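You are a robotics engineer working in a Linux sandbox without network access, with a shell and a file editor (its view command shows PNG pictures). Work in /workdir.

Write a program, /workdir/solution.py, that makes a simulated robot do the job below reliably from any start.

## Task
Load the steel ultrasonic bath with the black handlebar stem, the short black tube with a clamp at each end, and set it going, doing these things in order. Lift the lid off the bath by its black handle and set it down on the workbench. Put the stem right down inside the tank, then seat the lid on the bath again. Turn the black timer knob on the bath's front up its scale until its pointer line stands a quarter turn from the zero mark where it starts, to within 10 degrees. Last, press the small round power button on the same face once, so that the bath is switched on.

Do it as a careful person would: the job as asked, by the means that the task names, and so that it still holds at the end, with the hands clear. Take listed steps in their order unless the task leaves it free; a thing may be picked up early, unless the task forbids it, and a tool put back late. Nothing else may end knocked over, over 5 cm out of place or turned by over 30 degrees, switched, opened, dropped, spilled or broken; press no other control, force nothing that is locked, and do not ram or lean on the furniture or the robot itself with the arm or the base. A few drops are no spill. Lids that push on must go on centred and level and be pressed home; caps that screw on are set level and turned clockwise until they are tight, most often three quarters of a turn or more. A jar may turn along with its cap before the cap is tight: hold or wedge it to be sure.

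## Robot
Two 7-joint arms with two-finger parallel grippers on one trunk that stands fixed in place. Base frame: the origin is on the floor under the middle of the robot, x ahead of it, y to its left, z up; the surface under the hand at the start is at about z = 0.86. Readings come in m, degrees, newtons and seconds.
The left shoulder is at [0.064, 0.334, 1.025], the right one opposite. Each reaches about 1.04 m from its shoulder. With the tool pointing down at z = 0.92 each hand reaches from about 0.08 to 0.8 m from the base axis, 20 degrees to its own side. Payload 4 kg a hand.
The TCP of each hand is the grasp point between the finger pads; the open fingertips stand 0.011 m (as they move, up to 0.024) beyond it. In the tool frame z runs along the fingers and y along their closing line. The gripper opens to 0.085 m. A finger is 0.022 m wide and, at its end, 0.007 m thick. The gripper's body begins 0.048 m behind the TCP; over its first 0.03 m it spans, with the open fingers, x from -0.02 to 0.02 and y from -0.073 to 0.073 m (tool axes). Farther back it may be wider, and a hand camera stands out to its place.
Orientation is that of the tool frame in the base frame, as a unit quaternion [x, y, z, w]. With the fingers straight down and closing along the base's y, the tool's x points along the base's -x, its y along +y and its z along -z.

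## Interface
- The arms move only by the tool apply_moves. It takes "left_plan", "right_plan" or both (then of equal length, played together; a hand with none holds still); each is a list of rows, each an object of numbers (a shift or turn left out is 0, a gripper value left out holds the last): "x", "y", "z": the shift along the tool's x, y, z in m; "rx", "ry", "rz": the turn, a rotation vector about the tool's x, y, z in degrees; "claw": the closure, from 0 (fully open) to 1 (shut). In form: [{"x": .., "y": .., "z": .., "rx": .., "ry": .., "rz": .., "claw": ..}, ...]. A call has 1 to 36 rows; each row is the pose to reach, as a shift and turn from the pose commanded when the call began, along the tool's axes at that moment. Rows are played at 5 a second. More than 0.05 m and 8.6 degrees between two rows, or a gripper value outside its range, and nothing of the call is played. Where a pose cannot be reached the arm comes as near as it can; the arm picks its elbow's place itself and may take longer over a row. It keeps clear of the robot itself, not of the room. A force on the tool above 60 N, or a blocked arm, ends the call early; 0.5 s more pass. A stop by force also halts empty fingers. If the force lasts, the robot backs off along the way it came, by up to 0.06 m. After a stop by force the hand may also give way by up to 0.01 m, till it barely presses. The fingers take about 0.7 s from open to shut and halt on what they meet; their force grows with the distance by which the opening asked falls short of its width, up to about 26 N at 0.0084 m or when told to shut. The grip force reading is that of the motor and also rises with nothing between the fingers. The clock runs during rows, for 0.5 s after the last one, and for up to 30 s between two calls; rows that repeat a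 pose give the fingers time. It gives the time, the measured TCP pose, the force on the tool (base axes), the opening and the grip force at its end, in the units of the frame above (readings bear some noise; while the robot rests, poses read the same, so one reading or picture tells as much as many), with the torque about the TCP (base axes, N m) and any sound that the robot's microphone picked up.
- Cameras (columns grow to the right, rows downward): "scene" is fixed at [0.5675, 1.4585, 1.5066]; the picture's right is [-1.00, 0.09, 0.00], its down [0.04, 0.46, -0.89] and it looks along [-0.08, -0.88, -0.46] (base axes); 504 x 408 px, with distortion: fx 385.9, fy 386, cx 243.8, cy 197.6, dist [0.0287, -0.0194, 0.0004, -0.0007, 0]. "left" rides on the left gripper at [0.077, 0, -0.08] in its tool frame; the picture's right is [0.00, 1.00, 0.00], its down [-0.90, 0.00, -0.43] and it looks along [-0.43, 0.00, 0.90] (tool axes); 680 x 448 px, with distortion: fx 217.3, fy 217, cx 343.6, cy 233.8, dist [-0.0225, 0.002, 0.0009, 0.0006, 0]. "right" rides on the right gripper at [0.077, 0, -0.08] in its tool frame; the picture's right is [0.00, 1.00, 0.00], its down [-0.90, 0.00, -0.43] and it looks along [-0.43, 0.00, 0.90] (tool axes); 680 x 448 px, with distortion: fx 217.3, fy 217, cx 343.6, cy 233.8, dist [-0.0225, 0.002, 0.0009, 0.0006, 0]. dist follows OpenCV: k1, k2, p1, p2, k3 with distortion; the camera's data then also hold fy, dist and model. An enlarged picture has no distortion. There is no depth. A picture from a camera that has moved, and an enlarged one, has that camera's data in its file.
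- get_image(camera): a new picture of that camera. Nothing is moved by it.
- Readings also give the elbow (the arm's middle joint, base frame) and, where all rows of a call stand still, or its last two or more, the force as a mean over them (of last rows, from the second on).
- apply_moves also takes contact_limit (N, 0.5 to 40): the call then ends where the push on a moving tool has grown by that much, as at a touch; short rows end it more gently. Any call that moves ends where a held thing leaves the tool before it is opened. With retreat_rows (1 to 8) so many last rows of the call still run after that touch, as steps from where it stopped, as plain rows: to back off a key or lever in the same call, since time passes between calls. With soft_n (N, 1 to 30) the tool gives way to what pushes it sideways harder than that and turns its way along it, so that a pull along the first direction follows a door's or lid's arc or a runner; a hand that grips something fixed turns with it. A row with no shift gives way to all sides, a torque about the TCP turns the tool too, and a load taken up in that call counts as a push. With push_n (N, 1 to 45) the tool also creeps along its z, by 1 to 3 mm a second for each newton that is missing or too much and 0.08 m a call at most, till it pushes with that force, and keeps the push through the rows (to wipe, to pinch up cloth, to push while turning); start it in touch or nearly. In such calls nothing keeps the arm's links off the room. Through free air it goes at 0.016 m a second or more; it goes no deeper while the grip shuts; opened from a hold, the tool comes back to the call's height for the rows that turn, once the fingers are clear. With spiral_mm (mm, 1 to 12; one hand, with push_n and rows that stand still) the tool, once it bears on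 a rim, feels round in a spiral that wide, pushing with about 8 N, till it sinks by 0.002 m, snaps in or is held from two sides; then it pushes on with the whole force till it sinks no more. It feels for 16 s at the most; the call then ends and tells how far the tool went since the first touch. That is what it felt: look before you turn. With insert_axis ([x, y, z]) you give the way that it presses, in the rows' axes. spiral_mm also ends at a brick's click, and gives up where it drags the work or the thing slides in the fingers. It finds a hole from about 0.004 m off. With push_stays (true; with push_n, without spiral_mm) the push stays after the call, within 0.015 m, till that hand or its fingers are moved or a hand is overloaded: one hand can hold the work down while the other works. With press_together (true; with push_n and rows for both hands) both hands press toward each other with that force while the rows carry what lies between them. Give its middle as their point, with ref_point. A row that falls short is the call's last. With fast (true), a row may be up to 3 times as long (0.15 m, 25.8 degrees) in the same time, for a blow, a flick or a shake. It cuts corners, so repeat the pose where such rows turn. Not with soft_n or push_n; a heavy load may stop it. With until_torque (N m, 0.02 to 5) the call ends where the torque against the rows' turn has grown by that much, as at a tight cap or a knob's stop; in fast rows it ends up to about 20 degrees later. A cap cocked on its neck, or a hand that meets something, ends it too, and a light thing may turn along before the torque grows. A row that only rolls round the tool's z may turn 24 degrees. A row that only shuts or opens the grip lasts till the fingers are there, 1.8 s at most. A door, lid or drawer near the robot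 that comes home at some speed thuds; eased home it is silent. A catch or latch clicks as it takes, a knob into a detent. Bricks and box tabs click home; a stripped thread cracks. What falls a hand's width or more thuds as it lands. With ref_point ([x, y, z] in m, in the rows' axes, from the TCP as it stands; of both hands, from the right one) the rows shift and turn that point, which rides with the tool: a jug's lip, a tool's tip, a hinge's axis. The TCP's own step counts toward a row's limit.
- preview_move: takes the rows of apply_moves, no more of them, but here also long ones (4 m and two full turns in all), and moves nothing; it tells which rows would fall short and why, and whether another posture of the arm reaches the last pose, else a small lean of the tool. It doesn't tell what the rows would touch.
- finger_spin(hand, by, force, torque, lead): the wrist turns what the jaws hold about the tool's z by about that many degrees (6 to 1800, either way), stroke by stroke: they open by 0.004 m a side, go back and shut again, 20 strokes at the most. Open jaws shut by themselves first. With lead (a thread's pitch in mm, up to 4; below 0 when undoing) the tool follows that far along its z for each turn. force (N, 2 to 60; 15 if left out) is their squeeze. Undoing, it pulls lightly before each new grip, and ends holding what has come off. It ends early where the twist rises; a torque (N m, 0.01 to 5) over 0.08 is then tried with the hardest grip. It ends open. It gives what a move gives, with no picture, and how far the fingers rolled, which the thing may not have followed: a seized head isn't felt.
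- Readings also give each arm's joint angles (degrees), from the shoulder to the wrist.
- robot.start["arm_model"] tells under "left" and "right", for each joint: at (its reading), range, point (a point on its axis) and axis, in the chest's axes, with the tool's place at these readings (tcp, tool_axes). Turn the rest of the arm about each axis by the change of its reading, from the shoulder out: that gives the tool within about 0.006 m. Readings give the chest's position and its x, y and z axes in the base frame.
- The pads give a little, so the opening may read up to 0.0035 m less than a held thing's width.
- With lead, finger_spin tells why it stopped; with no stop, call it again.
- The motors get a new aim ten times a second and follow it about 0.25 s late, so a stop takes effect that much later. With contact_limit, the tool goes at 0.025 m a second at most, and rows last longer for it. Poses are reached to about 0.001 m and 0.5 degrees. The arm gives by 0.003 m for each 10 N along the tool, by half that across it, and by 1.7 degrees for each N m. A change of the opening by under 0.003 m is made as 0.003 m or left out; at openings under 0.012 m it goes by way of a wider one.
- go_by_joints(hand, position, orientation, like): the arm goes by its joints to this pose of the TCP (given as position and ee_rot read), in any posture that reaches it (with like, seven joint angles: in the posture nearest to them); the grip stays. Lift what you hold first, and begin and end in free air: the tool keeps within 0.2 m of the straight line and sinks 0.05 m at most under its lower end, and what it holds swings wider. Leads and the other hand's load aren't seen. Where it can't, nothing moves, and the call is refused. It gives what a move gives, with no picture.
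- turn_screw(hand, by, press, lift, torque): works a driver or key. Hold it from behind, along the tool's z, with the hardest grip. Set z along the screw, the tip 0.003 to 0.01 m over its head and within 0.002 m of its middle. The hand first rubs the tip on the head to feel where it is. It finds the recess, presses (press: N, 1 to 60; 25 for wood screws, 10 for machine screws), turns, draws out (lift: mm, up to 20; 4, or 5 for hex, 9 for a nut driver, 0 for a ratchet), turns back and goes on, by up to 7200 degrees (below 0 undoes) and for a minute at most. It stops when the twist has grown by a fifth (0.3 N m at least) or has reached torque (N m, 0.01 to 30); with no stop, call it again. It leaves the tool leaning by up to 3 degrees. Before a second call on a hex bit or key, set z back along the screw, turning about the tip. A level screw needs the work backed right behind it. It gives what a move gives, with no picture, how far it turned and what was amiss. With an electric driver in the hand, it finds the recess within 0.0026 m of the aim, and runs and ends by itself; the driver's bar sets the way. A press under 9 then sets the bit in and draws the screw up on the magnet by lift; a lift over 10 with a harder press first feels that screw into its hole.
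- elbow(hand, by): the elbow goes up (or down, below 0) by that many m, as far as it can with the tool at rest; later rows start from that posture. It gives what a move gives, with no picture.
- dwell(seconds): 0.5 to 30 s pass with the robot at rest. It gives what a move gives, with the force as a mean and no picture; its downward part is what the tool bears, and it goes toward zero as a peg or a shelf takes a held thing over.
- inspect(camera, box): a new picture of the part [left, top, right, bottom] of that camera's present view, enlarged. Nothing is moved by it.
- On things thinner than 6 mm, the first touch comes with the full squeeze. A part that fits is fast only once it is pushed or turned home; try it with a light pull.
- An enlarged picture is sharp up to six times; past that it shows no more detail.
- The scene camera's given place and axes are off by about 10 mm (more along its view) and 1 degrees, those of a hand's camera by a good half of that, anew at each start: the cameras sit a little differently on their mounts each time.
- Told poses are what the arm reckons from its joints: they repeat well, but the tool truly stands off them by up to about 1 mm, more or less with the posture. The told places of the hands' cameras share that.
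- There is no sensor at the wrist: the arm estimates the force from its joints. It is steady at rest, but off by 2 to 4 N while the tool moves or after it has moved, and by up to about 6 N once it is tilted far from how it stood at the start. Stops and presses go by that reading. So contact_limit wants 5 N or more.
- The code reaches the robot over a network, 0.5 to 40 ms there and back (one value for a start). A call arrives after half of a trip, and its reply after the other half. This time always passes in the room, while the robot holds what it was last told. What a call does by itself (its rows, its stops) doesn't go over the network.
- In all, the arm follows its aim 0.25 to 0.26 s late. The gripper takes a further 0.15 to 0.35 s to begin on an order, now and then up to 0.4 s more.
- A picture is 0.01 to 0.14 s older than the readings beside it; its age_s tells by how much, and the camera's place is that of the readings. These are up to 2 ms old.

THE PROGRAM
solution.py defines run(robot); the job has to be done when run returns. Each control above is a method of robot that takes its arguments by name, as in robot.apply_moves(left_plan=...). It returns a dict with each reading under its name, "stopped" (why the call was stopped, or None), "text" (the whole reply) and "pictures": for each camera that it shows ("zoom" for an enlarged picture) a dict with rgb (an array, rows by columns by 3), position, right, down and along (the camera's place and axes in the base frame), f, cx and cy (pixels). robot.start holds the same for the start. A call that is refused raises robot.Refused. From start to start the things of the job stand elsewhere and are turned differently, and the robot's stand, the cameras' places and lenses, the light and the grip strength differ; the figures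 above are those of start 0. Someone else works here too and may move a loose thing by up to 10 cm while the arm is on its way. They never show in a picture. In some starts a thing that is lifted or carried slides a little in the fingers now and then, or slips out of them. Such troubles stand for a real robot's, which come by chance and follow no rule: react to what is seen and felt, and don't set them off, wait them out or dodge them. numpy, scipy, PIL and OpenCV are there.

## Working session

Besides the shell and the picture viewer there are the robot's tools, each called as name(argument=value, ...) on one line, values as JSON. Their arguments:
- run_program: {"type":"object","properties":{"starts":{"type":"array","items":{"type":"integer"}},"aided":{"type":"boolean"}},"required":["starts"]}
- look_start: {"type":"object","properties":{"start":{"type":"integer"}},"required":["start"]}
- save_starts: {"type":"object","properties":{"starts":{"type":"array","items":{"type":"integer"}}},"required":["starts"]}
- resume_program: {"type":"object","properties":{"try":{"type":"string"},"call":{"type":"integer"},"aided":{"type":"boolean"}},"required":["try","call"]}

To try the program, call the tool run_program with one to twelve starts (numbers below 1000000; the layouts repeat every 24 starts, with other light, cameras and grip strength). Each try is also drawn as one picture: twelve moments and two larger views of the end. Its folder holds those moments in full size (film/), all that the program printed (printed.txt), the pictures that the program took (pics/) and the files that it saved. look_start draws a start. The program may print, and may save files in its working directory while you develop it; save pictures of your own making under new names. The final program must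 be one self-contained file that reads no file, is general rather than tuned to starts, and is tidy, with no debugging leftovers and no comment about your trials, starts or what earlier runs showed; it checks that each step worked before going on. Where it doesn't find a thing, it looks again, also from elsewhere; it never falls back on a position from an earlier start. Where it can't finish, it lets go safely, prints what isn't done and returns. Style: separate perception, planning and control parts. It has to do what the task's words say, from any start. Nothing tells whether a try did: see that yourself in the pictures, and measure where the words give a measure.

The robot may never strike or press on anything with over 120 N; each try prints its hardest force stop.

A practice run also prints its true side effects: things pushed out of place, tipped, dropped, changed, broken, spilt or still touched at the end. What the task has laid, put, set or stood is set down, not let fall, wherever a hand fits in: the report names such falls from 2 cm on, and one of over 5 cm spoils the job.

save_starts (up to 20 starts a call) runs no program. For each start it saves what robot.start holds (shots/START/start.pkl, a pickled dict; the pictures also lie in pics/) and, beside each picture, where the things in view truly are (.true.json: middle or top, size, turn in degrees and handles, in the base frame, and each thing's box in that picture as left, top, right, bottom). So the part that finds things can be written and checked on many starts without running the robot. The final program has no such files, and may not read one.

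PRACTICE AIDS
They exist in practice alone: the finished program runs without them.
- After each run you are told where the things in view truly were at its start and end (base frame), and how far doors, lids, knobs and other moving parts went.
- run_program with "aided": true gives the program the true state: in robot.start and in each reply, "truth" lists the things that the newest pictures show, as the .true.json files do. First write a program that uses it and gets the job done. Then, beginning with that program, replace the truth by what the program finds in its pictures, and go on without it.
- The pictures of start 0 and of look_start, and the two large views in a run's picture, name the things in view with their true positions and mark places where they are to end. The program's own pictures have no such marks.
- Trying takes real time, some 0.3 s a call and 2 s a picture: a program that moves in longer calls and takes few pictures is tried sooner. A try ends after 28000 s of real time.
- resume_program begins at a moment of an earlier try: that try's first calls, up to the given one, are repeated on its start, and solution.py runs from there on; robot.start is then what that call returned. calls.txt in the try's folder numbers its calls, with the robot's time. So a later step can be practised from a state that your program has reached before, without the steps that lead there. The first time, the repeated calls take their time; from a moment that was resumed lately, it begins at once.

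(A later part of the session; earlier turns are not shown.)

run_program(starts=[38,67,47,39,54,37])

```text
start 38: the program ran to its end; ended at 496 s after 243 calls; force stops 0; side effects: none; picture: runs/032_start38/film.png
truly, at the start (base frame, m): bath lid middle [0.694, -0.481, 1.056], turned -129.0 degrees; plywood workbench top [0.65, 0.2, 0.86], turned -90.0 degrees; handlebar stem middle [0.271, -0.315, 0.881], turned -148.0 degrees; ultrasonic bath middle [0.694, -0.481, 0.95], turned -129.0 degrees; ultrasonic bath timer knob middle [0.597, -0.447, 0.892], turned to 0.0 degrees (shut 0.0, open 270.0); ultrasonic bath power button middle [0.564, -0.498, 0.886], slid to -0.0 (shut 0.0, open 0.002); thickness gauge plunger middle [0.4, -0.47, 1.01], slid to -0.0 (shut 0.0, open 0.03); thickness gauge power button middle [0.38, -0.492, 0.955], slid to -0.0 (shut 0.0, open 0.003); nail brush middle [0.3, 0.1, 0.877], turned 0.0 degrees; brake rotor middle [0.566, 0.025, 0.861], turned -90.0 degrees; worn out brake pad middle [0.4, 0.2, 0.862], turned -90.0 degrees
truly, at the end (base frame, m): bath lid middle [0.694, -0.483, 1.056], turned -129.0 degrees; plywood workbench top [0.65, 0.2, 0.86], turned -90.0 degrees; handlebar stem middle [0.697, -0.473, 0.941], turned -113.0 degrees; ultrasonic bath middle [0.694, -0.481, 0.95], turned -129.0 degrees; ultrasonic bath timer knob middle [0.597, -0.447, 0.892], turned to 90.2 degrees (shut 0.0, open 270.0); ultrasonic bath power button middle [0.564, -0.498, 0.886], slid to -0.0 (shut 0.0, open 0.002); thickness gauge plunger middle [0.4, -0.47, 1.01], slid to -0.0 (shut 0.0, open 0.03); thickness gauge power button middle [0.38, -0.492, 0.955], slid to -0.0 (shut 0.0, open 0.003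); feeler arm middle [0.551, -0.73, 1.025], turned to 105.0 degrees (shut -3.0, open 105.0); sponge middle [0.5, 0.5, 0.876]; shock pump handle middle [1.0, -0.33, 1.102], slid to 0.0 (shut 0.0, open 0.09); glazed brake pad middle [0.4, 0.27, 0.862], turned -90.0 degrees
truly, parts that move: ultrasonic bath timer knob turns from 0 (shut) to 270 (open) degrees: 0 at the start, 0 to 91.7 on the way, 90.2 at the end; ultrasonic bath power button slides from 0 (shut) to 2 (open) mm: -0 at the start, -0 to -0 on the way, -0 at the end; thickness gauge plunger slides from 0 (shut) to 30 (open) mm: -0 at the start, -0 to -0 on the way, -0 at the end; thickness gauge power button slides from 0 (shut) to 3 (open) mm: -0 at the start, -0 to -0 on the way, -0 at the end; feeler arm turns from -3 (shut) to 105 (open) degrees: 105 at the start, 105 to 105 on the way, 105 at the end; run-out handwheel turns from 0 (shut) to 360 (open) degrees: 60 at the start, 60 to 60 on the way, 60 at the end; run-out zero button slides from 0 (shut) to 3 (open) mm: -0 at the start, -0 to -0 on the way, -0 at the end; shock pump handle slides from 0 (shut) to 90 (open) mm: 0 at the start, 0 to 0 on the way, 0 at the end
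take_off_lid Trouble: something is in the way.
take_off_lid Trouble: something is in the way.
bath_is_on The job is done.

start 67: the program ran to its end; ended at 547 s after 309 calls; force stops 0; side effects: none; picture: runs/032_start67/film.png
truly, at the start (base frame, m): bath lid middle [0.667, -0.297, 1.056], turned -92.0 degrees; plywood workbench top [0.65, 0.45, 0.86], turned -90.0 degrees; handlebar stem middle [0.319, -0.028, 0.881], turned -110.0 degrees; ultrasonic bath middle [0.668, -0.297, 0.95], turned -92.0 degrees; ultrasonic bath timer knob middle [0.571, -0.327, 0.892], turned to 0.0 degrees (shut 0.0, open 270.0); ultrasonic bath power button middle [0.574, -0.388, 0.886], slid to -0.0 (shut 0.0, open 0.002); thickness gauge plunger middle [0.4, -0.22, 1.01], slid to -0.0 (shut 0.0, open 0.03); thickness gauge power button middle [0.38, -0.242, 0.955], slid to -0.0 (shut 0.0, open 0.003); feeler arm middle [0.551, -0.48, 1.025], turned to 105.0 degrees (shut -3.0, open 105.0)
truly, at the end (base frame, m): bath lid middle [0.669, -0.294, 1.056], turned -92.0 degrees; plywood workbench top [0.65, 0.45, 0.86], turned -90.0 degrees; handlebar stem middle [0.667, -0.283, 0.941], turned -78.0 degrees; ultrasonic bath middle [0.668, -0.297, 0.95], turned -92.0 degrees; ultrasonic bath timer knob middle [0.571, -0.326, 0.892], turned to 90.2 degrees (shut 0.0, open 270.0); ultrasonic bath power button middle [0.574, -0.387, 0.886], slid to -0.0 (shut 0.0, open 0.002); feeler arm middle [0.551, -0.48, 1.025], turned to 105.0 degrees (shut -3.0, open 105.0); thickness gauge plunger middle [0.4, -0.22, 1.01], slid to -0.0 (shut 0.0, open 0.03); thickness gauge power button middle [0.38, -0.242, 0.955], slid to -0.0 (shut 0.0, open 0.003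); run-out zero button middle [0.52, -0.588, 0.96], slid to -0.0 (shut 0.0, open 0.003); glazed brake pad middle [0.4, 0.52, 0.862], turned -90.0 degrees; run-out handwheel middle [0.367, -0.484, 0.895], turned to 60.0 degrees (shut 0.0, open 360.0); worn out brake pad middle [0.4, 0.45, 0.862], turned -90.0 degrees; nail brush middle [0.3, 0.35, 0.877], turned 0.0 degrees; greasy sprocket middle [0.68, -0.57, 0.861], turned -90.0 degrees
truly, parts that move: ultrasonic bath timer knob turns from 0 (shut) to 270 (open) degrees: 0 at the start, 0 to 91.7 on the way, 90.2 at the end; ultrasonic bath power button slides from 0 (shut) to 2 (open) mm: -0 at the start, -0 to -0 on the way, -0 at the end; thickness gauge plunger slides from 0 (shut) to 30 (open) mm: -0 at the start, -0 to -0 on the way, -0 at the end; thickness gauge power button slides from 0 (shut) to 3 (open) mm: -0 at the start, -0 to -0 on the way, -0 at the end; feeler arm turns from -3 (shut) to 105 (open) degrees: 105 at the start, 105 to 105 on the way, 105 at the end; run-out handwheel turns from 0 (shut) to 360 (open) degrees: 60 at the start, 60 to 60 on the way, 60 at the end; run-out zero button slides from 0 (shut) to 3 (open) mm: -0 at the start, -0 to -0 on the way, -0 at the end; shock pump handle slides from 0 (shut) to 90 (open) mm: 0 at the start, 0 to 0 on the way, 0 at the end
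take_off_lid Trouble: the held thing has slipped out.
seat_lid Trouble: the lid is no longer where it was.
seat_lid Trouble: something is in the way.
seat_lid Trouble: the held thing has slipped out.
bath_is_on The job is done.

start 47: the program ran to its end; ended at 402 s after 209 calls; force stops 0; side effects: none; picture: runs/032_start47/film.png
truly, at the start (base frame, m): bath lid middle [0.804, -0.289, 1.056], turned -116.0 degrees; plywood workbench top [0.7, 0.35, 0.86], turned -90.0 degrees; handlebar stem middle [0.393, -0.079, 0.881], turned -164.0 degrees; ultrasonic bath middle [0.804, -0.289, 0.95], turned -116.0 degrees; ultrasonic bath timer knob middle [0.702, -0.278, 0.892], turned to 0.0 degrees (shut 0.0, open 270.0); ultrasonic bath power button middle [0.681, -0.335, 0.886], slid to -0.0 (shut 0.0, open 0.002); thickness gauge plunger middle [0.45, -0.32, 1.01], slid to -0.0 (shut 0.0, open 0.03); thickness gauge power button middle [0.43, -0.342, 0.955], slid to -0.0 (shut 0.0, open 0.003); nail brush middle [0.35, 0.25, 0.877], turned 0.0 degrees
truly, at the end (base frame, m): bath lid middle [0.804, -0.291, 1.056], turned -115.0 degrees; plywood workbench top [0.7, 0.35, 0.86], turned -90.0 degrees; handlebar stem middle [0.789, -0.33, 0.941], turned 101.0 degrees; ultrasonic bath middle [0.804, -0.289, 0.95], turned -116.0 degrees; ultrasonic bath timer knob middle [0.702, -0.278, 0.892], turned to 90.4 degrees (shut 0.0, open 270.0); ultrasonic bath power button middle [0.681, -0.335, 0.886], slid to -0.0 (shut 0.0, open 0.002); thickness gauge plunger middle [0.45, -0.32, 1.01], slid to -0.0 (shut 0.0, open 0.03); thickness gauge power button middle [0.43, -0.342, 0.955], slid to -0.0 (shut 0.0, open 0.003); glazed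 brake pad middle [0.45, 0.42, 0.862], turned -90.0 degrees; worn out brake pad middle [0.45, 0.35, 0.862], turned -90.0 degrees; feeler arm middle [0.601, -0.58, 1.025], turned to 105.0 degrees (shut -3.0, open 105.0); nail brush middle [0.35, 0.25, 0.877], turned 0.0 degrees; sponge middle [0.55, 0.65, 0.876]
truly, parts that move: ultrasonic bath timer knob turns from 0 (shut) to 270 (open) degrees: 0 at the start, 0 to 90.6 on the way, 90.4 at the end; ultrasonic bath power button slides from 0 (shut) to 2 (open) mm: -0 at the start, -0 to -0 on the way, -0 at the end; thickness gauge plunger slides from 0 (shut) to 30 (open) mm: -0 at the start, -0 to -0 on the way, -0 at the end; thickness gauge power button slides from 0 (shut) to 3 (open) mm: -0 at the start, -0 to -0 on the way, -0 at the end; feeler arm turns from -3 (shut) to 105 (open) degrees: 105 at the start, 105 to 105 on the way, 105 at the end; run-out handwheel turns from 0 (shut) to 360 (open) degrees: 60 at the start, 60 to 60 on the way, 60 at the end; run-out zero button slides from 0 (shut) to 3 (open) mm: -0 at the start, -0 to -0 on the way, -0 at the end; shock pump handle slides from 0 (shut) to 90 (open) mm: 0 at the start, 0 to 0 on the way, 0 at the end
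load_stem Trouble: the stem is no longer where it was.
bath_is_on The job is done.

start 39: the program ran to its end; ended at 403 s after 208 calls; force stops 0; side effects: none; picture: runs/032_start39/film.png
truly, at the start (base frame, m): bath lid middle [0.733, -0.337, 1.056], turned -107.0 degrees; plywood workbench top [0.65, 0.4, 0.86], turned -90.0 degrees; handlebar stem middle [0.365, -0.113, 0.881], turned -23.0 degrees; ultrasonic bath middle [0.733, -0.337, 0.95], turned -108.0 degrees; ultrasonic bath timer knob middle [0.631, -0.34, 0.892], turned to 0.0 degrees (shut 0.0, open 270.0); ultrasonic bath power button middle [0.619, -0.4, 0.886], slid to -0.0 (shut 0.0, open 0.002); thickness gauge plunger middle [0.4, -0.27, 1.01], slid to -0.0 (shut 0.0, open 0.03); thickness gauge power button middle [0.38, -0.292, 0.955], slid to -0.0 (shut 0.0, open 0.003); feeler arm middle [0.551, -0.53, 1.025], turned to 105.0 degrees (shut -3.0, open 105.0); run-out handwheel middle [0.368, -0.534, 0.895], turned to 60.0 degrees (shut 0.0, open 360.0); nail brush middle [0.3, 0.3, 0.877], turned 0.0 degrees
truly, at the end (base frame, m): bath lid middle [0.732, -0.336, 1.056], turned -107.0 degrees; plywood workbench top [0.65, 0.4, 0.86], turned -90.0 degrees; handlebar stem middle [0.731, -0.335, 0.941], turned -101.0 degrees; ultrasonic bath middle [0.733, -0.336, 0.95], turned -108.0 degrees; ultrasonic bath timer knob middle [0.631, -0.34, 0.892], turned to 90.4 degrees (shut 0.0, open 270.0); ultrasonic bath power button middle [0.619, -0.399, 0.886], slid to -0.0 (shut 0.0, open 0.002); feeler arm middle [0.551, -0.53, 1.025], turned to 105.0 degrees (shut -3.0, open 105.0); thickness gauge plunger middle [0.4, -0.27, 1.01], slid to -0.0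 (shut 0.0, open 0.03); thickness gauge power button middle [0.38, -0.292, 0.955], slid to -0.0 (shut 0.0, open 0.003); run-out zero button middle [0.52, -0.638, 0.96], slid to -0.0 (shut 0.0, open 0.003); glazed brake pad middle [0.4, 0.47, 0.862], turned -90.0 degrees; run-out handwheel middle [0.368, -0.534, 0.895], turned to 60.0 degrees (shut 0.0, open 360.0); worn out brake pad middle [0.4, 0.4, 0.862], turned -90.0 degrees; nail brush middle [0.3, 0.3, 0.877], turned 0.0 degrees; greasy sprocket middle [0.68, -0.62, 0.861], turned -90.0 degrees; sponge middle [0.5, 0.7, 0.876]
truly, parts that move: ultrasonic bath timer knob turns from 0 (shut) to 270 (open) degrees: 0 at the start, 0 to 90.5 on the way, 90.4 at the end; ultrasonic bath power button slides from 0 (shut) to 2 (open) mm: -0 at the start, -0 to -0 on the way, -0 at the end; thickness gauge plunger slides from 0 (shut) to 30 (open) mm: -0 at the start, -0 to -0 on the way, -0 at the end; thickness gauge power button slides from 0 (shut) to 3 (open) mm: -0 at the start, -0 to -0 on the way, -0 at the end; feeler arm turns from -3 (shut) to 105 (open) degrees: 105 at the start, 105 to 105 on the way, 105 at the end; run-out handwheel turns from 0 (shut) to 360 (open) degrees: 60 at the start, 60 to 60 on the way, 60 at the end; run-out zero button slides from 0 (shut) to 3 (open) mm: -0 at the start, -0 to -0 on the way, -0 at the end; shock pump handle slides from 0 (shut) to 90 (open) mm: 0 at the start, 0 to 0 on the way, 0 at the end
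load_stem Trouble: the stem is no longer where it was.
bath_is_on The job is done.

start 54: the program ran to its end; ended at 345 s after 193 calls; force stops 0; side effects: none; picture: runs/032_start54/film.png
truly, at the start (base frame, m): bath lid middle [0.74, 0.293, 1.056], turned -79.0 degrees; plywood workbench top [0.7, 0.95, 0.86], turned -90.0 degrees; handlebar stem middle [0.454, 0.48, 0.881], turned -14.0 degrees; ultrasonic bath middle [0.74, 0.293, 0.95], turned -80.0 degrees; ultrasonic bath timer knob middle [0.652, 0.242, 0.892], turned to 0.0 degrees (shut 0.0, open 270.0); ultrasonic bath power button middle [0.669, 0.183, 0.886], slid to -0.0 (shut 0.0, open 0.002); thickness gauge plunger middle [0.45, 0.28, 1.01], slid to -0.0 (shut 0.0, open 0.03); feeler arm middle [0.601, 0.02, 1.025], turned to 105.0 degrees (shut -3.0, open 105.0); thickness gauge power button middle [0.431, 0.258, 0.955], slid to -0.0 (shut 0.0, open 0.003); run-out handwheel middle [0.418, 0.016, 0.895], turned to 60.0 degrees (shut 0.0, open 360.0); run-out zero button middle [0.57, -0.088, 0.96], slid to -0.0 (shut 0.0, open 0.003)
truly, at the end (base frame, m): bath lid middle [0.74, 0.294, 1.056], turned -79.0 degrees; plywood workbench top [0.7, 0.95, 0.86], turned -90.0 degrees; ultrasonic bath middle [0.741, 0.293, 0.95], turned -80.0 degrees; ultrasonic bath timer knob middle [0.652, 0.242, 0.892], turned to 90.3 degrees (shut 0.0, open 270.0); ultrasonic bath power button middle [0.669, 0.184, 0.886], slid to -0.0 (shut 0.0, open 0.002); feeler arm middle [0.601, 0.02, 1.025], turned to 105.0 degrees (shut -3.0, open 105.0); thickness gauge plunger middle [0.45, 0.28, 1.01], slid to -0.0 (shut 0.0, open 0.03); run-out handwheel middle [0.418,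 0.016, 0.895], turned to 60.0 degrees (shut 0.0, open 360.0); greasy sprocket middle [0.73, -0.07, 0.861], turned -90.0 degrees
truly, parts that move: ultrasonic bath timer knob turns from 0 (shut) to 270 (open) degrees: 0 at the start, 0 to 90.3 on the way, 90.3 at the end; ultrasonic bath power button slides from 0 (shut) to 2 (open) mm: -0 at the start, -0 to -0 on the way, -0 at the end; thickness gauge plunger slides from 0 (shut) to 30 (open) mm: -0 at the start, -0 to -0 on the way, -0 at the end; feeler arm turns from -3 (shut) to 105 (open) degrees: 105 at the start, 105 to 105 on the way, 105 at the end; thickness gauge power button slides from 0 (shut) to 3 (open) mm: -0 at the start, -0 to -0 on the way, -0 at the end; run-out handwheel turns from 0 (shut) to 360 (open) degrees: 60 at the start, 60 to 60 on the way, 60 at the end; run-out zero button slides from 0 (shut) to 3 (open) mm: -0 at the start, -0 to -0 on the way, -0 at the end; rags drawer slides from 0 (shut) to 360 (open) mm: 0 at the start, 0 to 0 on the way, 0 at the end
bath_is_on The job is done.

start 37: the program ran to its end; ended at 341 s after 172 calls; force stops 0; side effects: none; picture: runs/032_start37/film.png
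truly, at the start (base frame, m): bath lid middle [0.845, -0.334, 1.056], turned -105.0 degrees; plywood workbench top [0.7, 0.35, 0.86], turned -90.0 degrees; handlebar stem middle [0.425, -0.13, 0.881], turned 29.0 degrees; ultrasonic bath middle [0.845, -0.334, 0.95], turned -105.0 degrees; ultrasonic bath timer knob middle [0.743, -0.342, 0.892], turned to 0.0 degrees (shut 0.0, open 270.0); ultrasonic bath power button middle [0.733, -0.402, 0.886], slid to -0.0 (shut 0.0, open 0.002); thickness gauge plunger middle [0.45, -0.32, 1.01], slid to -0.0 (shut 0.0, open 0.03); thickness gauge power button middle [0.43, -0.342, 0.955], slid to -0.0 (shut 0.0, open 0.003); nail brush middle [0.35, 0.25, 0.877], turned 0.0 degrees
truly, at the end (base frame, m): bath lid middle [0.843, -0.334, 1.056], turned -104.0 degrees; plywood workbench top [0.7, 0.35, 0.86], turned -90.0 degrees; handlebar stem middle [0.866, -0.324, 0.941], turned -122.0 degrees; ultrasonic bath middle [0.844, -0.334, 0.95], turned -105.0 degrees; ultrasonic bath timer knob middle [0.743, -0.342, 0.892], turned to 89.6 degrees (shut 0.0, open 270.0); ultrasonic bath power button middle [0.733, -0.402, 0.886], slid to -0.0 (shut 0.0, open 0.002); thickness gauge plunger middle [0.45, -0.32, 1.01], slid to -0.0 (shut 0.0, open 0.03); shock pump handle middle [1.05, -0.18, 1.102], slid to 0.0 (shut 0.0, open 0.09); thickness gauge power button middle [0.43, -0.342, 0.955], slid to -0.0 (shut 0.0, open 0.003); feeler arm middle [0.601, -0.58, 1.025], turned to 105.0 degrees (shut -3.0, open 105.0); glazed brake pad middle [0.45, 0.42, 0.862], turned -90.0 degrees; worn out brake pad middle [0.45, 0.35, 0.862], turned -90.0 degrees; spray bottle trigger middle [1.03, 0.009, 1.085], turned to -0.0 degrees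 (shut 0.0, open 20.0); nail brush middle [0.35, 0.25, 0.877], turned 0.0 degrees; sponge middle [0.55, 0.65, 0.876]
truly, parts that move: ultrasonic bath timer knob turns from 0 (shut) to 270 (open) degrees: 0 at the start, 0 to 89.6 on the way, 89.6 at the end; ultrasonic bath power button slides from 0 (shut) to 2 (open) mm: -0 at the start, -0 to -0 on the way, -0 at the end; thickness gauge plunger slides from 0 (shut) to 30 (open) mm: -0 at the start, -0 to -0 on the way, -0 at the end; thickness gauge power button slides from 0 (shut) to 3 (open) mm: -0 at the start, -0 to -0 on the way, -0 at the end; feeler arm turns from -3 (shut) to 105 (open) degrees: 105 at the start, 105 to 105 on the way, 105 at the end; run-out handwheel turns from 0 (shut) to 360 (open) degrees: 60 at the start, 60 to 60 on the way, 60 at the end; run-out zero button slides from 0 (shut) to 3 (open) mm: -0 at the start, -0 to -0 on the way, -0 at the end; rotors drawer slides from 0 (shut) to 360 (open) mm: 0 at the start, 0 to 0 on the way, 0 at the end
bath_is_on The job is done.
```

```bash
cd /workdir && sed -n 1,200p runs/032_start38/notes.txt | cut -c1-220 | grep -v "picture" | head -70
```

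```text
    search_bath 0.88 [ 687.5 -467.6  860. ] y-130.8 t0.0  
    search_bath 0.97 [ 697.7 -488.6  860. ] y-128.5 t0.0  
    calibrate 0.8600993025865656
    search_bath 0.67 [ 693.2 -478.1  860.1] y-128.5 t0.0  
    fit_edges 0.69 [ 694.7 -478.8  860.1] y-128.2 t0.0  moved [-0.3  1.6  0. ] y0.3 t0.0
    search_stem 0.79 [ 271.2 -313.2  881.1] y-148.1 t0.0 0.031 
STEP lid_is_off 46.9 calls 21
    way to look: 104 ways, merit -12.3, end [ 656.4 -411.9 1131.6] y-54.2 t165.0 [ -4.  33.   8.  37.  -4.  96. -43.] 
    search_lid 0.24 [ 493.6 -456.5  860.1] y-89.7 t0.0  
    search_lid 0.83 [ 693.7 -479.8 1040.1] y-128.7 t0.0  
  -> False
STEP take_off_lid 77.4 calls 25
    way to carry the lid: 32 ways, merit 11.1, end [ 627.9 -224.9  942.8] y-141.4 t165.9 [ -17.   39.   -1.   24.   -5.  103. -114.] 
    fit_edges 1.00 [ 692.9 -479.8 1040.1] y-128.7 t0.0  moved [ 0.4 -0.6  0. ] y0.0 t0.0
    fit_edges 1.00 [ 692.9 -479.9 1040.1] y-128.7 t0.0  moved [0.1 0.  0. ] y0.0 t0.0
    felt: left [0.7 0.4 0.5] [-1.2 -0.5 -0.3]
    pinch 0.0076 [-1.4 -0.5 -0.1]
    felt: left [-0.2 -0.  -0.3] [-0.4 -1.  -0.2]
    stop (call 41) stopped in row 7 (right hand): the force on the tool changed by as much as was asked; the commanded pose now lies on the row's line, as far along as t
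    stop (call 42) stopped in row 4 (right hand): the force on the tool changed by as much as was asked; the commanded pose now lies on the row's line, as far along as t
    stop (call 43) stopped in row 4 (right hand): the force on the tool changed by as much as was asked; the commanded pose now lies on the row's line, as far along as t
    felt: left [ -0.   -0.7 -16.9] [-1.9 -1.2  1.9]
PRINT Trouble: something is in the way.
    stop (call 48) stopped in row 30 (right hand): the force on the tool changed by as much as was asked; the commanded pose now lies on the row's line, as far along as 
    felt: left [  0.8  -0.1 -17.1] [-1.2 -1.1 -0.8]
    lowered: above the planned end by 9.1 [-1.  -1.1  4.4] [ 0.25 -0.13  0.1 ]
STEP lid_is_off 147.4 calls 54
    way to look: 104 ways, merit -11.0, end [ 679.4 -403.1 1137.4] y-74.2 t165.0 [ -6.  38.  -0.  27.   2. 100. -67.] 
    search_lid 0.26 [ 504.1 -682.6  860.1] y-77.0 t0.0  
    search_lid 0.84 [ 692.  -480.9 1040.1] y-128.4 t0.0  
  -> False
STEP take_off_lid 153.8 calls 59
    way to carry the lid: 16 ways, merit 11.5, end [ 308.2 -102.   942. ] y-83.2 t170.0 [ -10.   38.    6.   25.    1.  107. -114.] 
    fit_edges 1.00 [ 691.2 -481.8 1040.1] y-128.4 t0.0  moved [ 1.2 -0.1  0. ] y-0.0 t0.0
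    fit_edges 1.00 [ 691.  -481.6 1040.1] y-128.4 t0.0  moved [-0.1 -0.3  0. ] y-0.0 t0.0
    felt: left [-0.1  0.3 -0.1] [-0.7 -1.3  0.4]
    pinch 0.0076 [-2.  -0.6  0.2]
    felt: left [0.2 0.5 0.7] [-1.7 -1.1 -3.3]
    stop (call 77) stopped in row 6 (right hand): the force on the tool changed by as much as was asked; the commanded pose now lies on the row's line, as far along as t
    stop (call 78) stopped in row 3 (right hand): the force on the tool changed by as much as was asked; the commanded pose now lies on the row's line, as far along as t
    stop (call 79) stopped in row 3 (right hand): the force on the tool changed by as much as was asked; the commanded pose now lies on the row's line, as far along as t
    felt: left [ -0.8  -0.1 -17.5] [-1.  -1.7 -2.1]
PRINT Trouble: something is in the way.
    stop (call 86) stopped in row 16 (right hand): the force on the tool changed by as much as was asked; the commanded pose now lies on the row's line, as far along as 
    felt: left [  0.   -0.3 -20. ] [-0.9 -0.1 -1.1]
    lowered: above the planned end by 12.0 [-0.9 -0.1  2.5] [ 0.04 -0.27  0.06]
STEP lid_is_off 238.6 calls 92
    way to look: 104 ways, merit -11.0, end [ 677.8 -404.8 1137.4] y-74.3 t165.0 [ -6.  38.   1.  28.   2. 100. -67.] 
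    search_lid 0.19 [ 500.2 -672.8  860.1] y-73.3 t0.0  
    search_lid 0.84 [ 692.4 -481.9 1040.1] y-128.6 t0.0  
  -> False
STEP take_off_lid 245.2 calls 97
    way to carry the lid: 8 ways, merit 8.2, end [ 502.8 -286.2  942.8] y-111.4 t165.9 [ -18.   39.   -3.   24.   -4.  103. -113.] 
    fit_edges 1.00 [ 691.4 -482.6 1040.1] y-128.6 t0.0  moved [ 1.2 -0.3  0. ] y0.0 t0.0
    fit_edges 1.00 [ 691.4 -482.6 1040.1] y-128.6 t0.0  moved [0. 0. 0.] y0.0 t0.0
    felt: left [ 0.1  0.5 -0.1] [-1.3 -1.2 -0.6]
    pinch 0.0076 [-0.3 -0.9 -0.1]
    felt: left [ 0.5  0.  -0.2] [-1.  -1.2 -3. ]
    stop (call 113) stopped in row 12 (right hand): the force on the tool changed by as much as was asked; the commanded pose now lies on the row's line, as far along as 
    felt: left [-0.7  0.4 -8.3] [-1.5 -0.7 -2.8]
    lowered: above the planned end by 0.2 [-2.9 -0.5  3.6] [ 0.16 -0.31  0.05]
  -> None
STEP lid_is_off 277.1 calls 117
    way to look: 233 ways, merit -7.0, end [ 502.4 -203.7 1144.2] y-74.2 t165.0 [ 14.  10.  -4.  71.   4.  84. -92.] 
    search_lid 0.99 [ 517.1 -279.2  860.1] y-113.0 t0.0  
    search_lid 0.00 [0. 0. 0.] y0.0 t0.0  
  -> True
STEP stem_is_in 286.0 calls 124
    way to look: 232 ways, merit -6.1, end [ 259.7 -235.7 1144.2] y-75.8 t165.0 [  33.  -22.   -2.   98.    7.   90. -109.] 
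    search_stem 0.83 [ 270.8 -313.3  881.1] y-148.3 t0.0 0.031 
```

View /workdir/runs/032_start38/film.png

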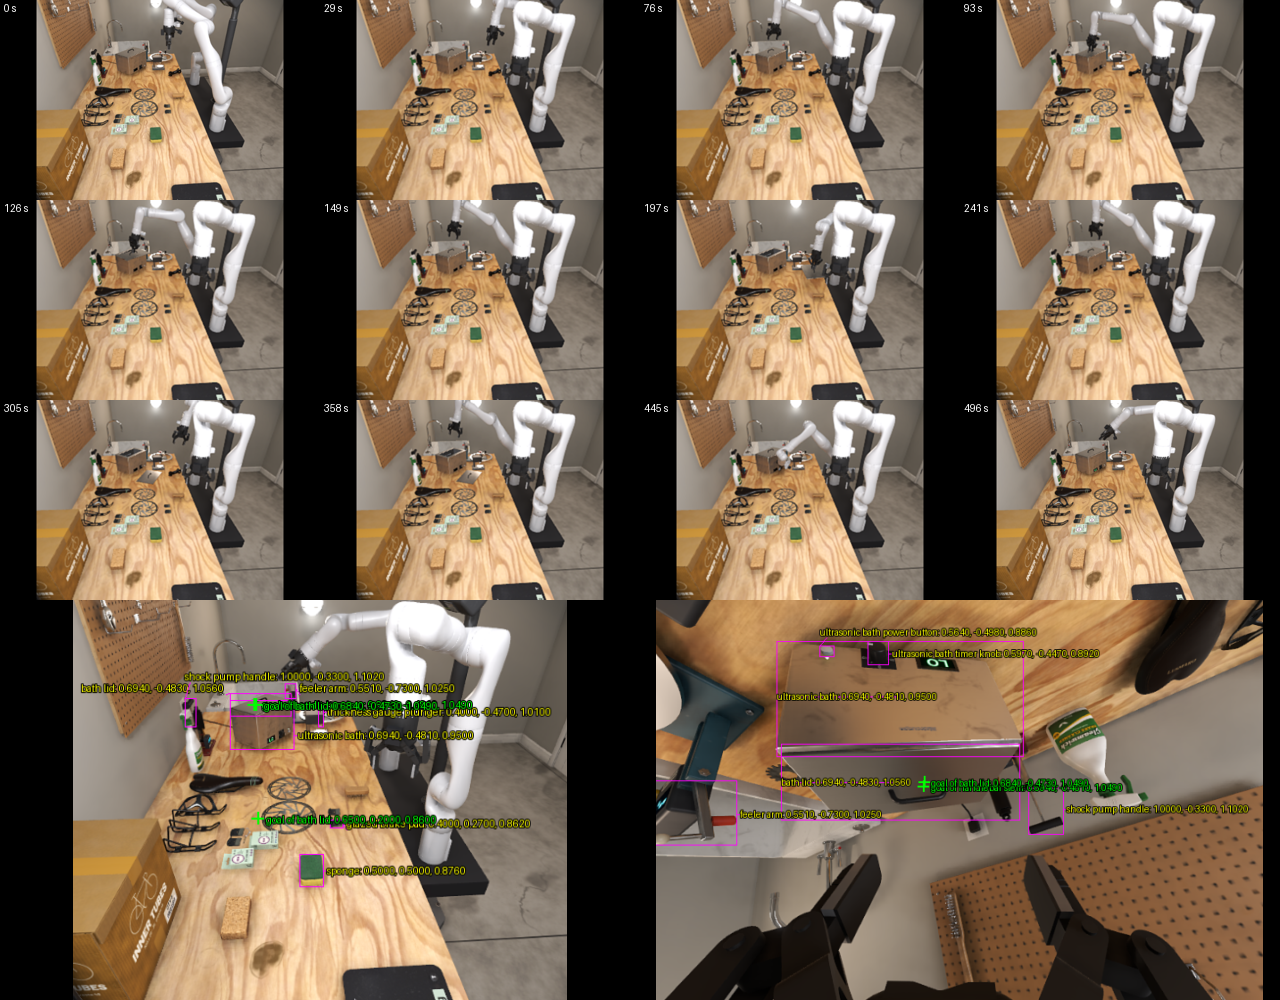

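```bash
cd /workdir && cat dev/tail_resume.py; cat src/20_shapes.py; sed -n 30,50p runs/032_start38/calls.txt | cut -c1-200; grep -n "seat_lid" -A16 runs/032_start67/notes.txt | grep -v picture | cut -c1-160
```

```text
# ---- development only
import pickle as _pk, glob as _glob
def rebuild(robot, name):
    np.set_printoptions(precision=4, suppress=True, linewidth=200)
    d = _pk.load(open(_glob.glob(f'/workdir/runs/{name}*/log.pkl')[0], 'rb'))
    now = dict(robot.start); robot.start = {**d['start'], **now}
    side = d['log'][-1]['side']; arm = Arm(robot, side); arm.mount.error = d['log'][-1]['error']
    S = [e for e in d['log'] if e['step'] == 'survey' and e['side'] == side][-8:]
    for e in S:
        if e['picture']['rgb'].ndim < 3: e['picture']['rgb'] = cv2.imdecode(e['picture']['rgb'], 1)
    views = [View(e['picture'], arm.mount, e['tool'], e['opening']) for e in S]
    room = Room(d['bench'], (0.12, d['bath'][1, 3] - 0.45), (1.0, d['bath'][1, 3] + 0.7))
    for v in views: room.add(v)
    world = World(room, d['bath'], []); world.lid = d['lid']
    stem = search_stem(views, Surface(d['bath'], 0.0), room.low, room.high)
    if stem.score > 0.55: world.note_stem(stem)
    return Job(Scout(Hand(arm, world), Lens(views[-1], S[-1]['tool']))), d
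def true(robot, side, name):
    t = robot.get_image(camera=side)['truth']; t = t['things'] if isinstance(t, dict) else t
    return next((x for x in t if x['name'] == name), None)
# =============================================================================
# Shapes of the hand and of the things, each in its own frame
# =============================================================================

BENCH_HEIGHT = 0.86
FULL_OPENING = 0.085
PAD_HALF_WIDTH = 0.011
WRIST_TO_TCP = 0.31

# Bath: origin on the bench under its middle, x to the right along its front, y to its back.
BATH_HALF = np.array([0.135, 0.088])
BATH_FOOT, BATH_TOP = 0.012, 0.180
FRONT = -BATH_HALF[1]
TANK_HALF = np.array([0.107, 0.060])
TANK_FLOOR = 0.060
DIAL_PLATE = (0.0125, 0.0545, 0.012, 0.0535)  # left, right, bottom, top
DISPLAY = (-0.0775, -0.0165, 0.019, 0.0475)
KNOB = np.array([0.0335, FRONT, 0.032])
KNOB_RADIUS, KNOB_LENGTH = 0.011, 0.016
BUTTON = np.array([0.094, FRONT, 0.026])
BUTTON_HEIGHT = 0.005

# Lid: origin in the middle of its underside, x along the handle.
LID_HALF = np.array([0.131, 0.084])
LID_THICKNESS = 0.003
HANDLE_HEIGHT, HANDLE_HALF_LENGTH, HANDLE_RADIUS = 0.026, 0.0375, 0.0042
HANDLE_CORNERS = [(side * x, 0.0, z) for side in (-1, 1) for x, z in (
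    (HANDLE_HALF_LENGTH, 0.005), (HANDLE_HALF_LENGTH, 0.015), (0.0343, 0.0228), (0.0265, HANDLE_HEIGHT))[::-side]]
HANDLE_PARTS = tuple((a, b, HANDLE_RADIUS) for a, b in zip(HANDLE_CORNERS[:-1], HANDLE_CORNERS[1:]))

# Stem: origin in its middle, x towards the handlebar clamp, z along the steerer clamp.
# Each part is a cylinder: one end, the other end, radius.
STEM_PARTS = (
    ((-0.050, 0.0, 0.0), (0.054, 0.0, 0.0), 0.0155),
    ((-0.0505, 0.0, -0.020), (-0.0505, 0.0, 0.020), 0.0152),
    ((0.054, -0.019, 0.0), (0.054, 0.019, 0.0), 0.017),
    ((-0.068, -0.012, 0.011), (-0.068, 0.008, 0.011), 0.004),
    ((-0.068, -0.012, -0.011), (-0.068, 0.008, -0.011), 0.004),
) + tuple(((0.044, y, z), (0.070, y, z), 0.0045) for y in (-0.014, 0.014) for z in (-0.0165, 0.0165))


def finger_swing(opening):
    """How far the finger links have swung from fully open, in radians."""
    return np.arccos((opening / 2 - 0.0057) / 0.0575) - np.arctan2(0.044, 0.037)


def fingertip(opening):
    """How far the fingertips stand beyond the TCP."""
    swing = finger_swing(opening)
    return 0.011 + 0.037 * np.sin(swing) + 0.044 * (np.cos(swing) - 1)


@lru_cache(maxsize=None)
def hand_parts(opening, spacing=0.005):
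    """Surface points of the hand's convex parts, in the tool frame."""
    def slab(outline, half_thickness):
        yz = along(outline, spacing, closed=True)
        return np.vstack([np.c_[np.full(len(yz), x), yz] for x in (-half_thickness, half_thickness)])

    def link(a, b, radius, half_thickness):
        ends = np.vstack([circle(end, X[:2], Y[:2], radius, 10) for end in (a, b)])
        return slab(ends[cv2.convexHull(ends.astype(np.float32), returnPoints=False)[:, 0]], half_thickness)

    def block(xz, half_width):
        xz = along(xz, 2 * spacing, closed=True)
        ys = along([[-half_width], [half_width]], 3 * spacing)[:, 0]
        return np.vstack([np.c_[xz[:, 0], np.full(len(xz), y), xz[:, 1]] for y in ys])

    swing, tip, half = finger_swing(opening), fingertip(opening), opening / 2
    joint = (half + 0.0255, tip - 0.051)
    knuckle = (0.0306 + 0.0315 * np.cos(swing) + 0.0061 * np.sin(swing),
               -0.0835 + 0.0315 * np.sin(swing) - 0.0061 * np.cos(swing))
    finger = [
        slab([(half, tip), (half + 0.0075, tip), (half + 0.0075, tip - 0.038), (half, tip - 0.038)],
             PAD_HALF_WIDTH),
        slab([(half + 0.007, tip - 0.005), (half + 0.0135, tip - 0.008), (half + 0.0135, tip - 0.04),
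              (half + 0.007, tip - 0.04)], 0.008),
        link((half + 0.0075, tip - 0.0445), joint, 0.006, 0.0135),
        link(joint, knuckle, 0.0062, 0.014),
        link((half + 0.0075, tip - 0.0445), (0.0132, -0.0775), 0.006, 0.0195),
    ]
    palm = slab([(-0.02, -0.048), (0.02, -0.048), (0.042, -0.085), (0.0375, -0.1), (-0.0375, -0.1),
                 (-0.042, -0.085)], 0.011)
    camera = block([(0.064, -0.094), (0.087, -0.083), (0.099, -0.106), (0.076, -0.118)], 0.016)
    back_box = block([(-0.033, -0.084), (-0.056, -0.084), (-0.056, -0.123), (-0.033, -0.123)], 0.02)
    wrist_housing = block([(0.035, -0.138), (0.082, -0.138), (0.082, -0.172), (0.035, -0.172)], 0.046)
    body = np.vstack([circle((0, 0, z), X, Y, 0.038, 14) for z in np.arange(-0.1, -0.27, -0.02)])
    wrist = np.vstack([circle((0, 0, z), X, Y, 0.05, 12) for z in (-0.28, -0.31, -0.34)])
    return finger + [part * (1, -1, 1) for part in finger] + [palm, camera, back_box, wrist_housing, body, wrist]


def hand_points(opening, spacing=0.005):
    return np.vstack(hand_parts(round(opening, 3), spacing))


def cylinder_rims(start, end, radius, count=16):
    axis = unit(np.subtract(end, start))
    a = unit(np.cross(axis, X if abs(axis[0]) < 0.9 else Y))
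    return np.vstack([circle(centre, a, np.cross(axis, a), radius, count) for centre in (start, end)])


class StemShape:
    """The stem as it lies: rolled about its length, with its middle this high and its two ends this wide."""

    def __init__(self, roll, height, widths):
        self.height, self.widths = height, widths
        self.parts = [(*place(turn(X, roll), ends), radius) for *ends, radius in STEM_PARTS]
        tube = [circle((x, 0, 0), Y, Z, STEM_PARTS[0][2], 10) for x in np.arange(-0.03, 0.04, 0.01)]
        self.points = np.vstack([cylinder_rims(*part, count=10) for part in self.parts] + tube)

    def width_at(self, grip):
        return self.widths[int(grip[0, 3] > 0)]


STEM_SHAPES = (StemShape(0, 0.021, (0.031, 0.041)), StemShape(90, 0.018, (0.040, 0.041)))
Stem = namedtuple("Stem", "pose shape")


def rectangle(half, z):
    return np.array([(sx * half[0], sy * half[1], z) for sx, sy in ((-1, -1), (1, -1), (1, 1), (-1, 1))])


def on_front(left, right, bottom, top):
    return np.array([(left, FRONT, bottom), (right, FRONT, bottom), (right, FRONT, top), (left, FRONT, top)])


def housing_distance(points):
    """Signed distance from the bath's housing with its open tank, in the bath's frame."""
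    outer = box_distance(points, (*-BATH_HALF, 0.0), (*BATH_HALF, BATH_TOP))
    from_wall = np.min(TANK_HALF - np.abs(points[..., :2]), axis=-1)
    over_rim = points[..., 2] - BATH_TOP
    inner = np.where(over_rim > 0, np.hypot(from_wall, over_rim), from_wall)
    inner = np.minimum(inner, points[..., 2] - TANK_FLOOR)
    return np.where(from_wall > 0, np.maximum(inner, outer), np.maximum(outer, from_wall))


def knob_distance(points):
    """Signed distance from the timer knob, in the bath's frame."""
    return box_distance(points - KNOB, (-KNOB_RADIUS, -KNOB_LENGTH, -KNOB_RADIUS), (KNOB_RADIUS, 0.0, KNOB_RADIUS))


def lid_distance(points):
    """Signed distance from the lid with its handle, in the lid's frame."""
    plate = box_distance(points, (*-LID_HALF, 0.0), (*LID_HALF, LID_THICKNESS))
    reach = (HANDLE_HALF_LENGTH + HANDLE_RADIUS, HANDLE_RADIUS)
    return np.minimum(plate, box_distance(points, (*np.negative(reach), 0.0), (*reach, HANDLE_HEIGHT + HANDLE_RADIUS)))


30 88.9 s apply_moves
31 88.9 s get_image
32 90.4 s dwell
33 90.4 s get_image
34 91.5 s apply_moves
35 93.3 s apply_moves
36 94.6 s apply_moves
37 96.5 s apply_moves
38 101.4 s apply_moves
39 104.0 s apply_moves
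40 104.7 s apply_moves
41 106.6 s apply_moves
42 108.0 s apply_moves
43 109.4 s apply_moves
44 111.0 s dwell
45 118.7 s apply_moves
46 126.5 s apply_moves
47 134.2 s apply_moves
48 140.7 s apply_moves
49 141.7 s apply_moves
50 142.6 s apply_moves
81:STEP seat_lid 180.6 calls 88
82-    way to carry the lid: 8 ways, merit 12.4, end [ 658.3 -294.7 1121.8] y87.7 t170.0 [ 40.  27.  -4.  46.   9. 100.  47.] 
84-    fit_edges 0.80 [484.2  -2.3 859.9] y-91.4 t0.0  moved [ 2.8 -0.2  0. ] y0.0 t0.0
86-    fit_edges 0.81 [484.2   0.1 859.9] y-91.4 t0.0  moved [-2.4 -0.   0. ] y0.0 t0.0
88-    fit_edges 0.84 [484.2  -2.2 859.9] y-91.4 t0.0  moved [2.3 0.  0. ] y0.0 t0.0
90-    fit_edges 0.83 [484.1   0.3 859.9] y-91.4 t0.0  moved [-2.4 -0.1  0. ] y0.0 t0.0
92-    fit_edges 0.82 [484.2  -2.2 859.9] y-91.4 t0.0  moved [2.5 0.1 0. ] y0.0 t0.0
93-PRINT Trouble: the lid is no longer where it was.
94-STEP lid_is_seated 199.9 calls 104
95-    way to look: 221 ways, merit -6.7, end [ 500.3  -80.5 1123.8] y98.8 t165.0 [24. 17. -6. 62. -0. 86. 68.] 
97-    search_lid 0.82 [484.5   1.7 859.9] y-91.1 t0.0  
--
100:STEP seat_lid 204.9 calls 109
101-    way to carry the lid: 8 ways, merit 12.4, end [ 658.3 -294.7 1121.8] y87.7 t170.0 [ 40.  27.  -5.  45.  10. 101.  47.] 
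103-    fit_edges 0.82 [484.7  -0.7 859.9] y-91.1 t0.0  moved [2.4 0.2 0. ] y0.0 t0.0
105-    fit_edges 0.83 [484.7  -2.2 859.9] y-91.1 t0.0  moved [ 1.5 -0.   0. ] y0.0 t0.0
107-    fit_edges 0.78 [484.6  -0.4 859.9] y-91.1 t0.0  moved [-1.8 -0.1  0. ] y0.0 t0.0
109-    fit_edges 0.81 [484.6  -1.  859.9] y-91.1 t0.0  moved [0.5 0.  0. ] y0.0 t0.0
110-    felt: left [-0.   0.5 -0. ] [-1.5  1.2  2.2]
111-    pinch 0.0076 [-1.   0.4  2.2]
112-    felt: left [ 0.7 -0.7 -0.2] [ 0.2 -0.2 -0.6]
113-    stop (call 130) stopped in row 6 (right hand): the force on the tool changed by as much as was asked; the commanded pose now lies on the row's line, as 
114-    stop (call 131) stopped in row 5 (right hand): the force on the tool changed by as much as was asked; the commanded pose now lies on the row's line, as 
115-    stop (call 132) stopped in row 5 (right hand): the force on the tool changed by as much as was asked; the commanded pose now lies on the row's line, as 
116-    felt: left [ -0.6   0.3 -18.4] [-0.2  0.4 -0.4]
--
127:STEP seat_lid 293.9 calls 149
128-    way to carry the lid: 8 ways, merit 12.4, end [ 658.3 -294.7 1121.8] y87.7 t170.0 [ 40.  28.  -5.  44.   9. 101.  47.] 
130-    fit_edges 0.81 [486.4   1.4 859.9] y-90.8 t0.0  moved [ 1.6 -0.3  0. ] y0.0 t0.0
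132-    fit_edges 0.77 [486.6   0.8 859.9] y-90.8 t0.0  moved [0.6 0.2 0. ] y0.0 t0.0
133-    felt: left [ 0.1 -0.  -0.1] [-0.4 -0.4  1. ]
134-    pinch 0.0076 [ 0.6 -0.5  0. ]
135-    stop (call 161) stopped in row 6 (right hand): the held thing left the tool; the commanded pose is now the measured one
136-PRINT Trouble: the held thing has slipped out.
137-STEP lid_is_seated 314.0 calls 163
138-    way to look: 192 ways, merit -7.4, end [ 501.5  -79.8 1123.8] y98.7 t165.0 [24. 17. -5. 62. -1. 87. 68.] 
140-    search_lid 0.68 [487.5  -3.9 859.9] y-90.7 t0.0  
141-    search_lid 0.01 [ 587.4 -177.4 1039.9] y-62.7 t0.0  
142-  -> False
143:STEP seat_lid 319.9 calls 168
144-    way to carry the lid: 8 ways, merit 12.4, end [ 658.3 -294.7 1121.8] y87.7 t170.0 [ 40.  27.  -4.  45.   9. 100.  48.] 
146-    fit_edges 0.78 [487.5   0.6 859.9] y-90.7 t0.0  moved [-4.5 -0.1  0. ] y-0.0 t0.0
148-    fit_edges 0.76 [487.5   0.5 859.9] y-90.7 t0.0  moved [0.1 0.  0. ] y-0.0 t0.0
149-    felt: left [0.1 0.5 0.2] [-1.3  0.6  1.8]
150-    pinch 0.0076 [1.4 0.  1.4]
151-    felt: left [ 0.2 -0.8  0.8] [ 1.2  0.6 -1.4]
152-    stop (call 185) stopped in row 13 (right hand): the force on the tool changed by as much as was asked; the commanded pose now lies on the row's line, as
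153-    felt: left [-0.1 -0.4 -7.5] [0.5 0.7 0.4]
154-    lowered: above the planned end by -0.5 [-0.3  0.6  4.2] [-0.15  0.33 -0.06]
155-  -> None
156-STEP lid_is_seated 357.2 calls 189
157-    way to look: 114 ways, merit -9.7, end [ 635.1 -370.8 1123.8] y64.1 t165.0 [-6. 28. -1. 45. -2. 92. 68.] 
159-    search_lid 0.09 [ 492.2 -232.   859.9] y-88.7 t0.0  
--
166:STEP seat_lid 371.5 calls 201
176-    search_bath 0.65 [ 667.1 -297.5  859.9] y-92.2 t0.0  
177-    fit_edges 0.73 [ 668.  -295.2  859.9] y-91.9 t0.0  moved [-2.4  0.8  0. ] y0.3 t0.0
178-    way to carry the lid: 8 ways, merit 15.0, end [ 667.3 -314.5 1119.1] y-91.9 t160.0 [-12.  41. -21.  24.  -7. 114. -99.] 
180-    fit_edges 1.00 [ 667.  -284.  1039.9] y-92.1 t0.0  moved [ 0.7 -1.1  0. ] y0.0 t0.0
182-    fit_edges 1.00 [ 667.2 -283.6 1039.9] y-92.1 t0.0  moved [-0.4  0.1  0. ] y0.0 t0.0
```

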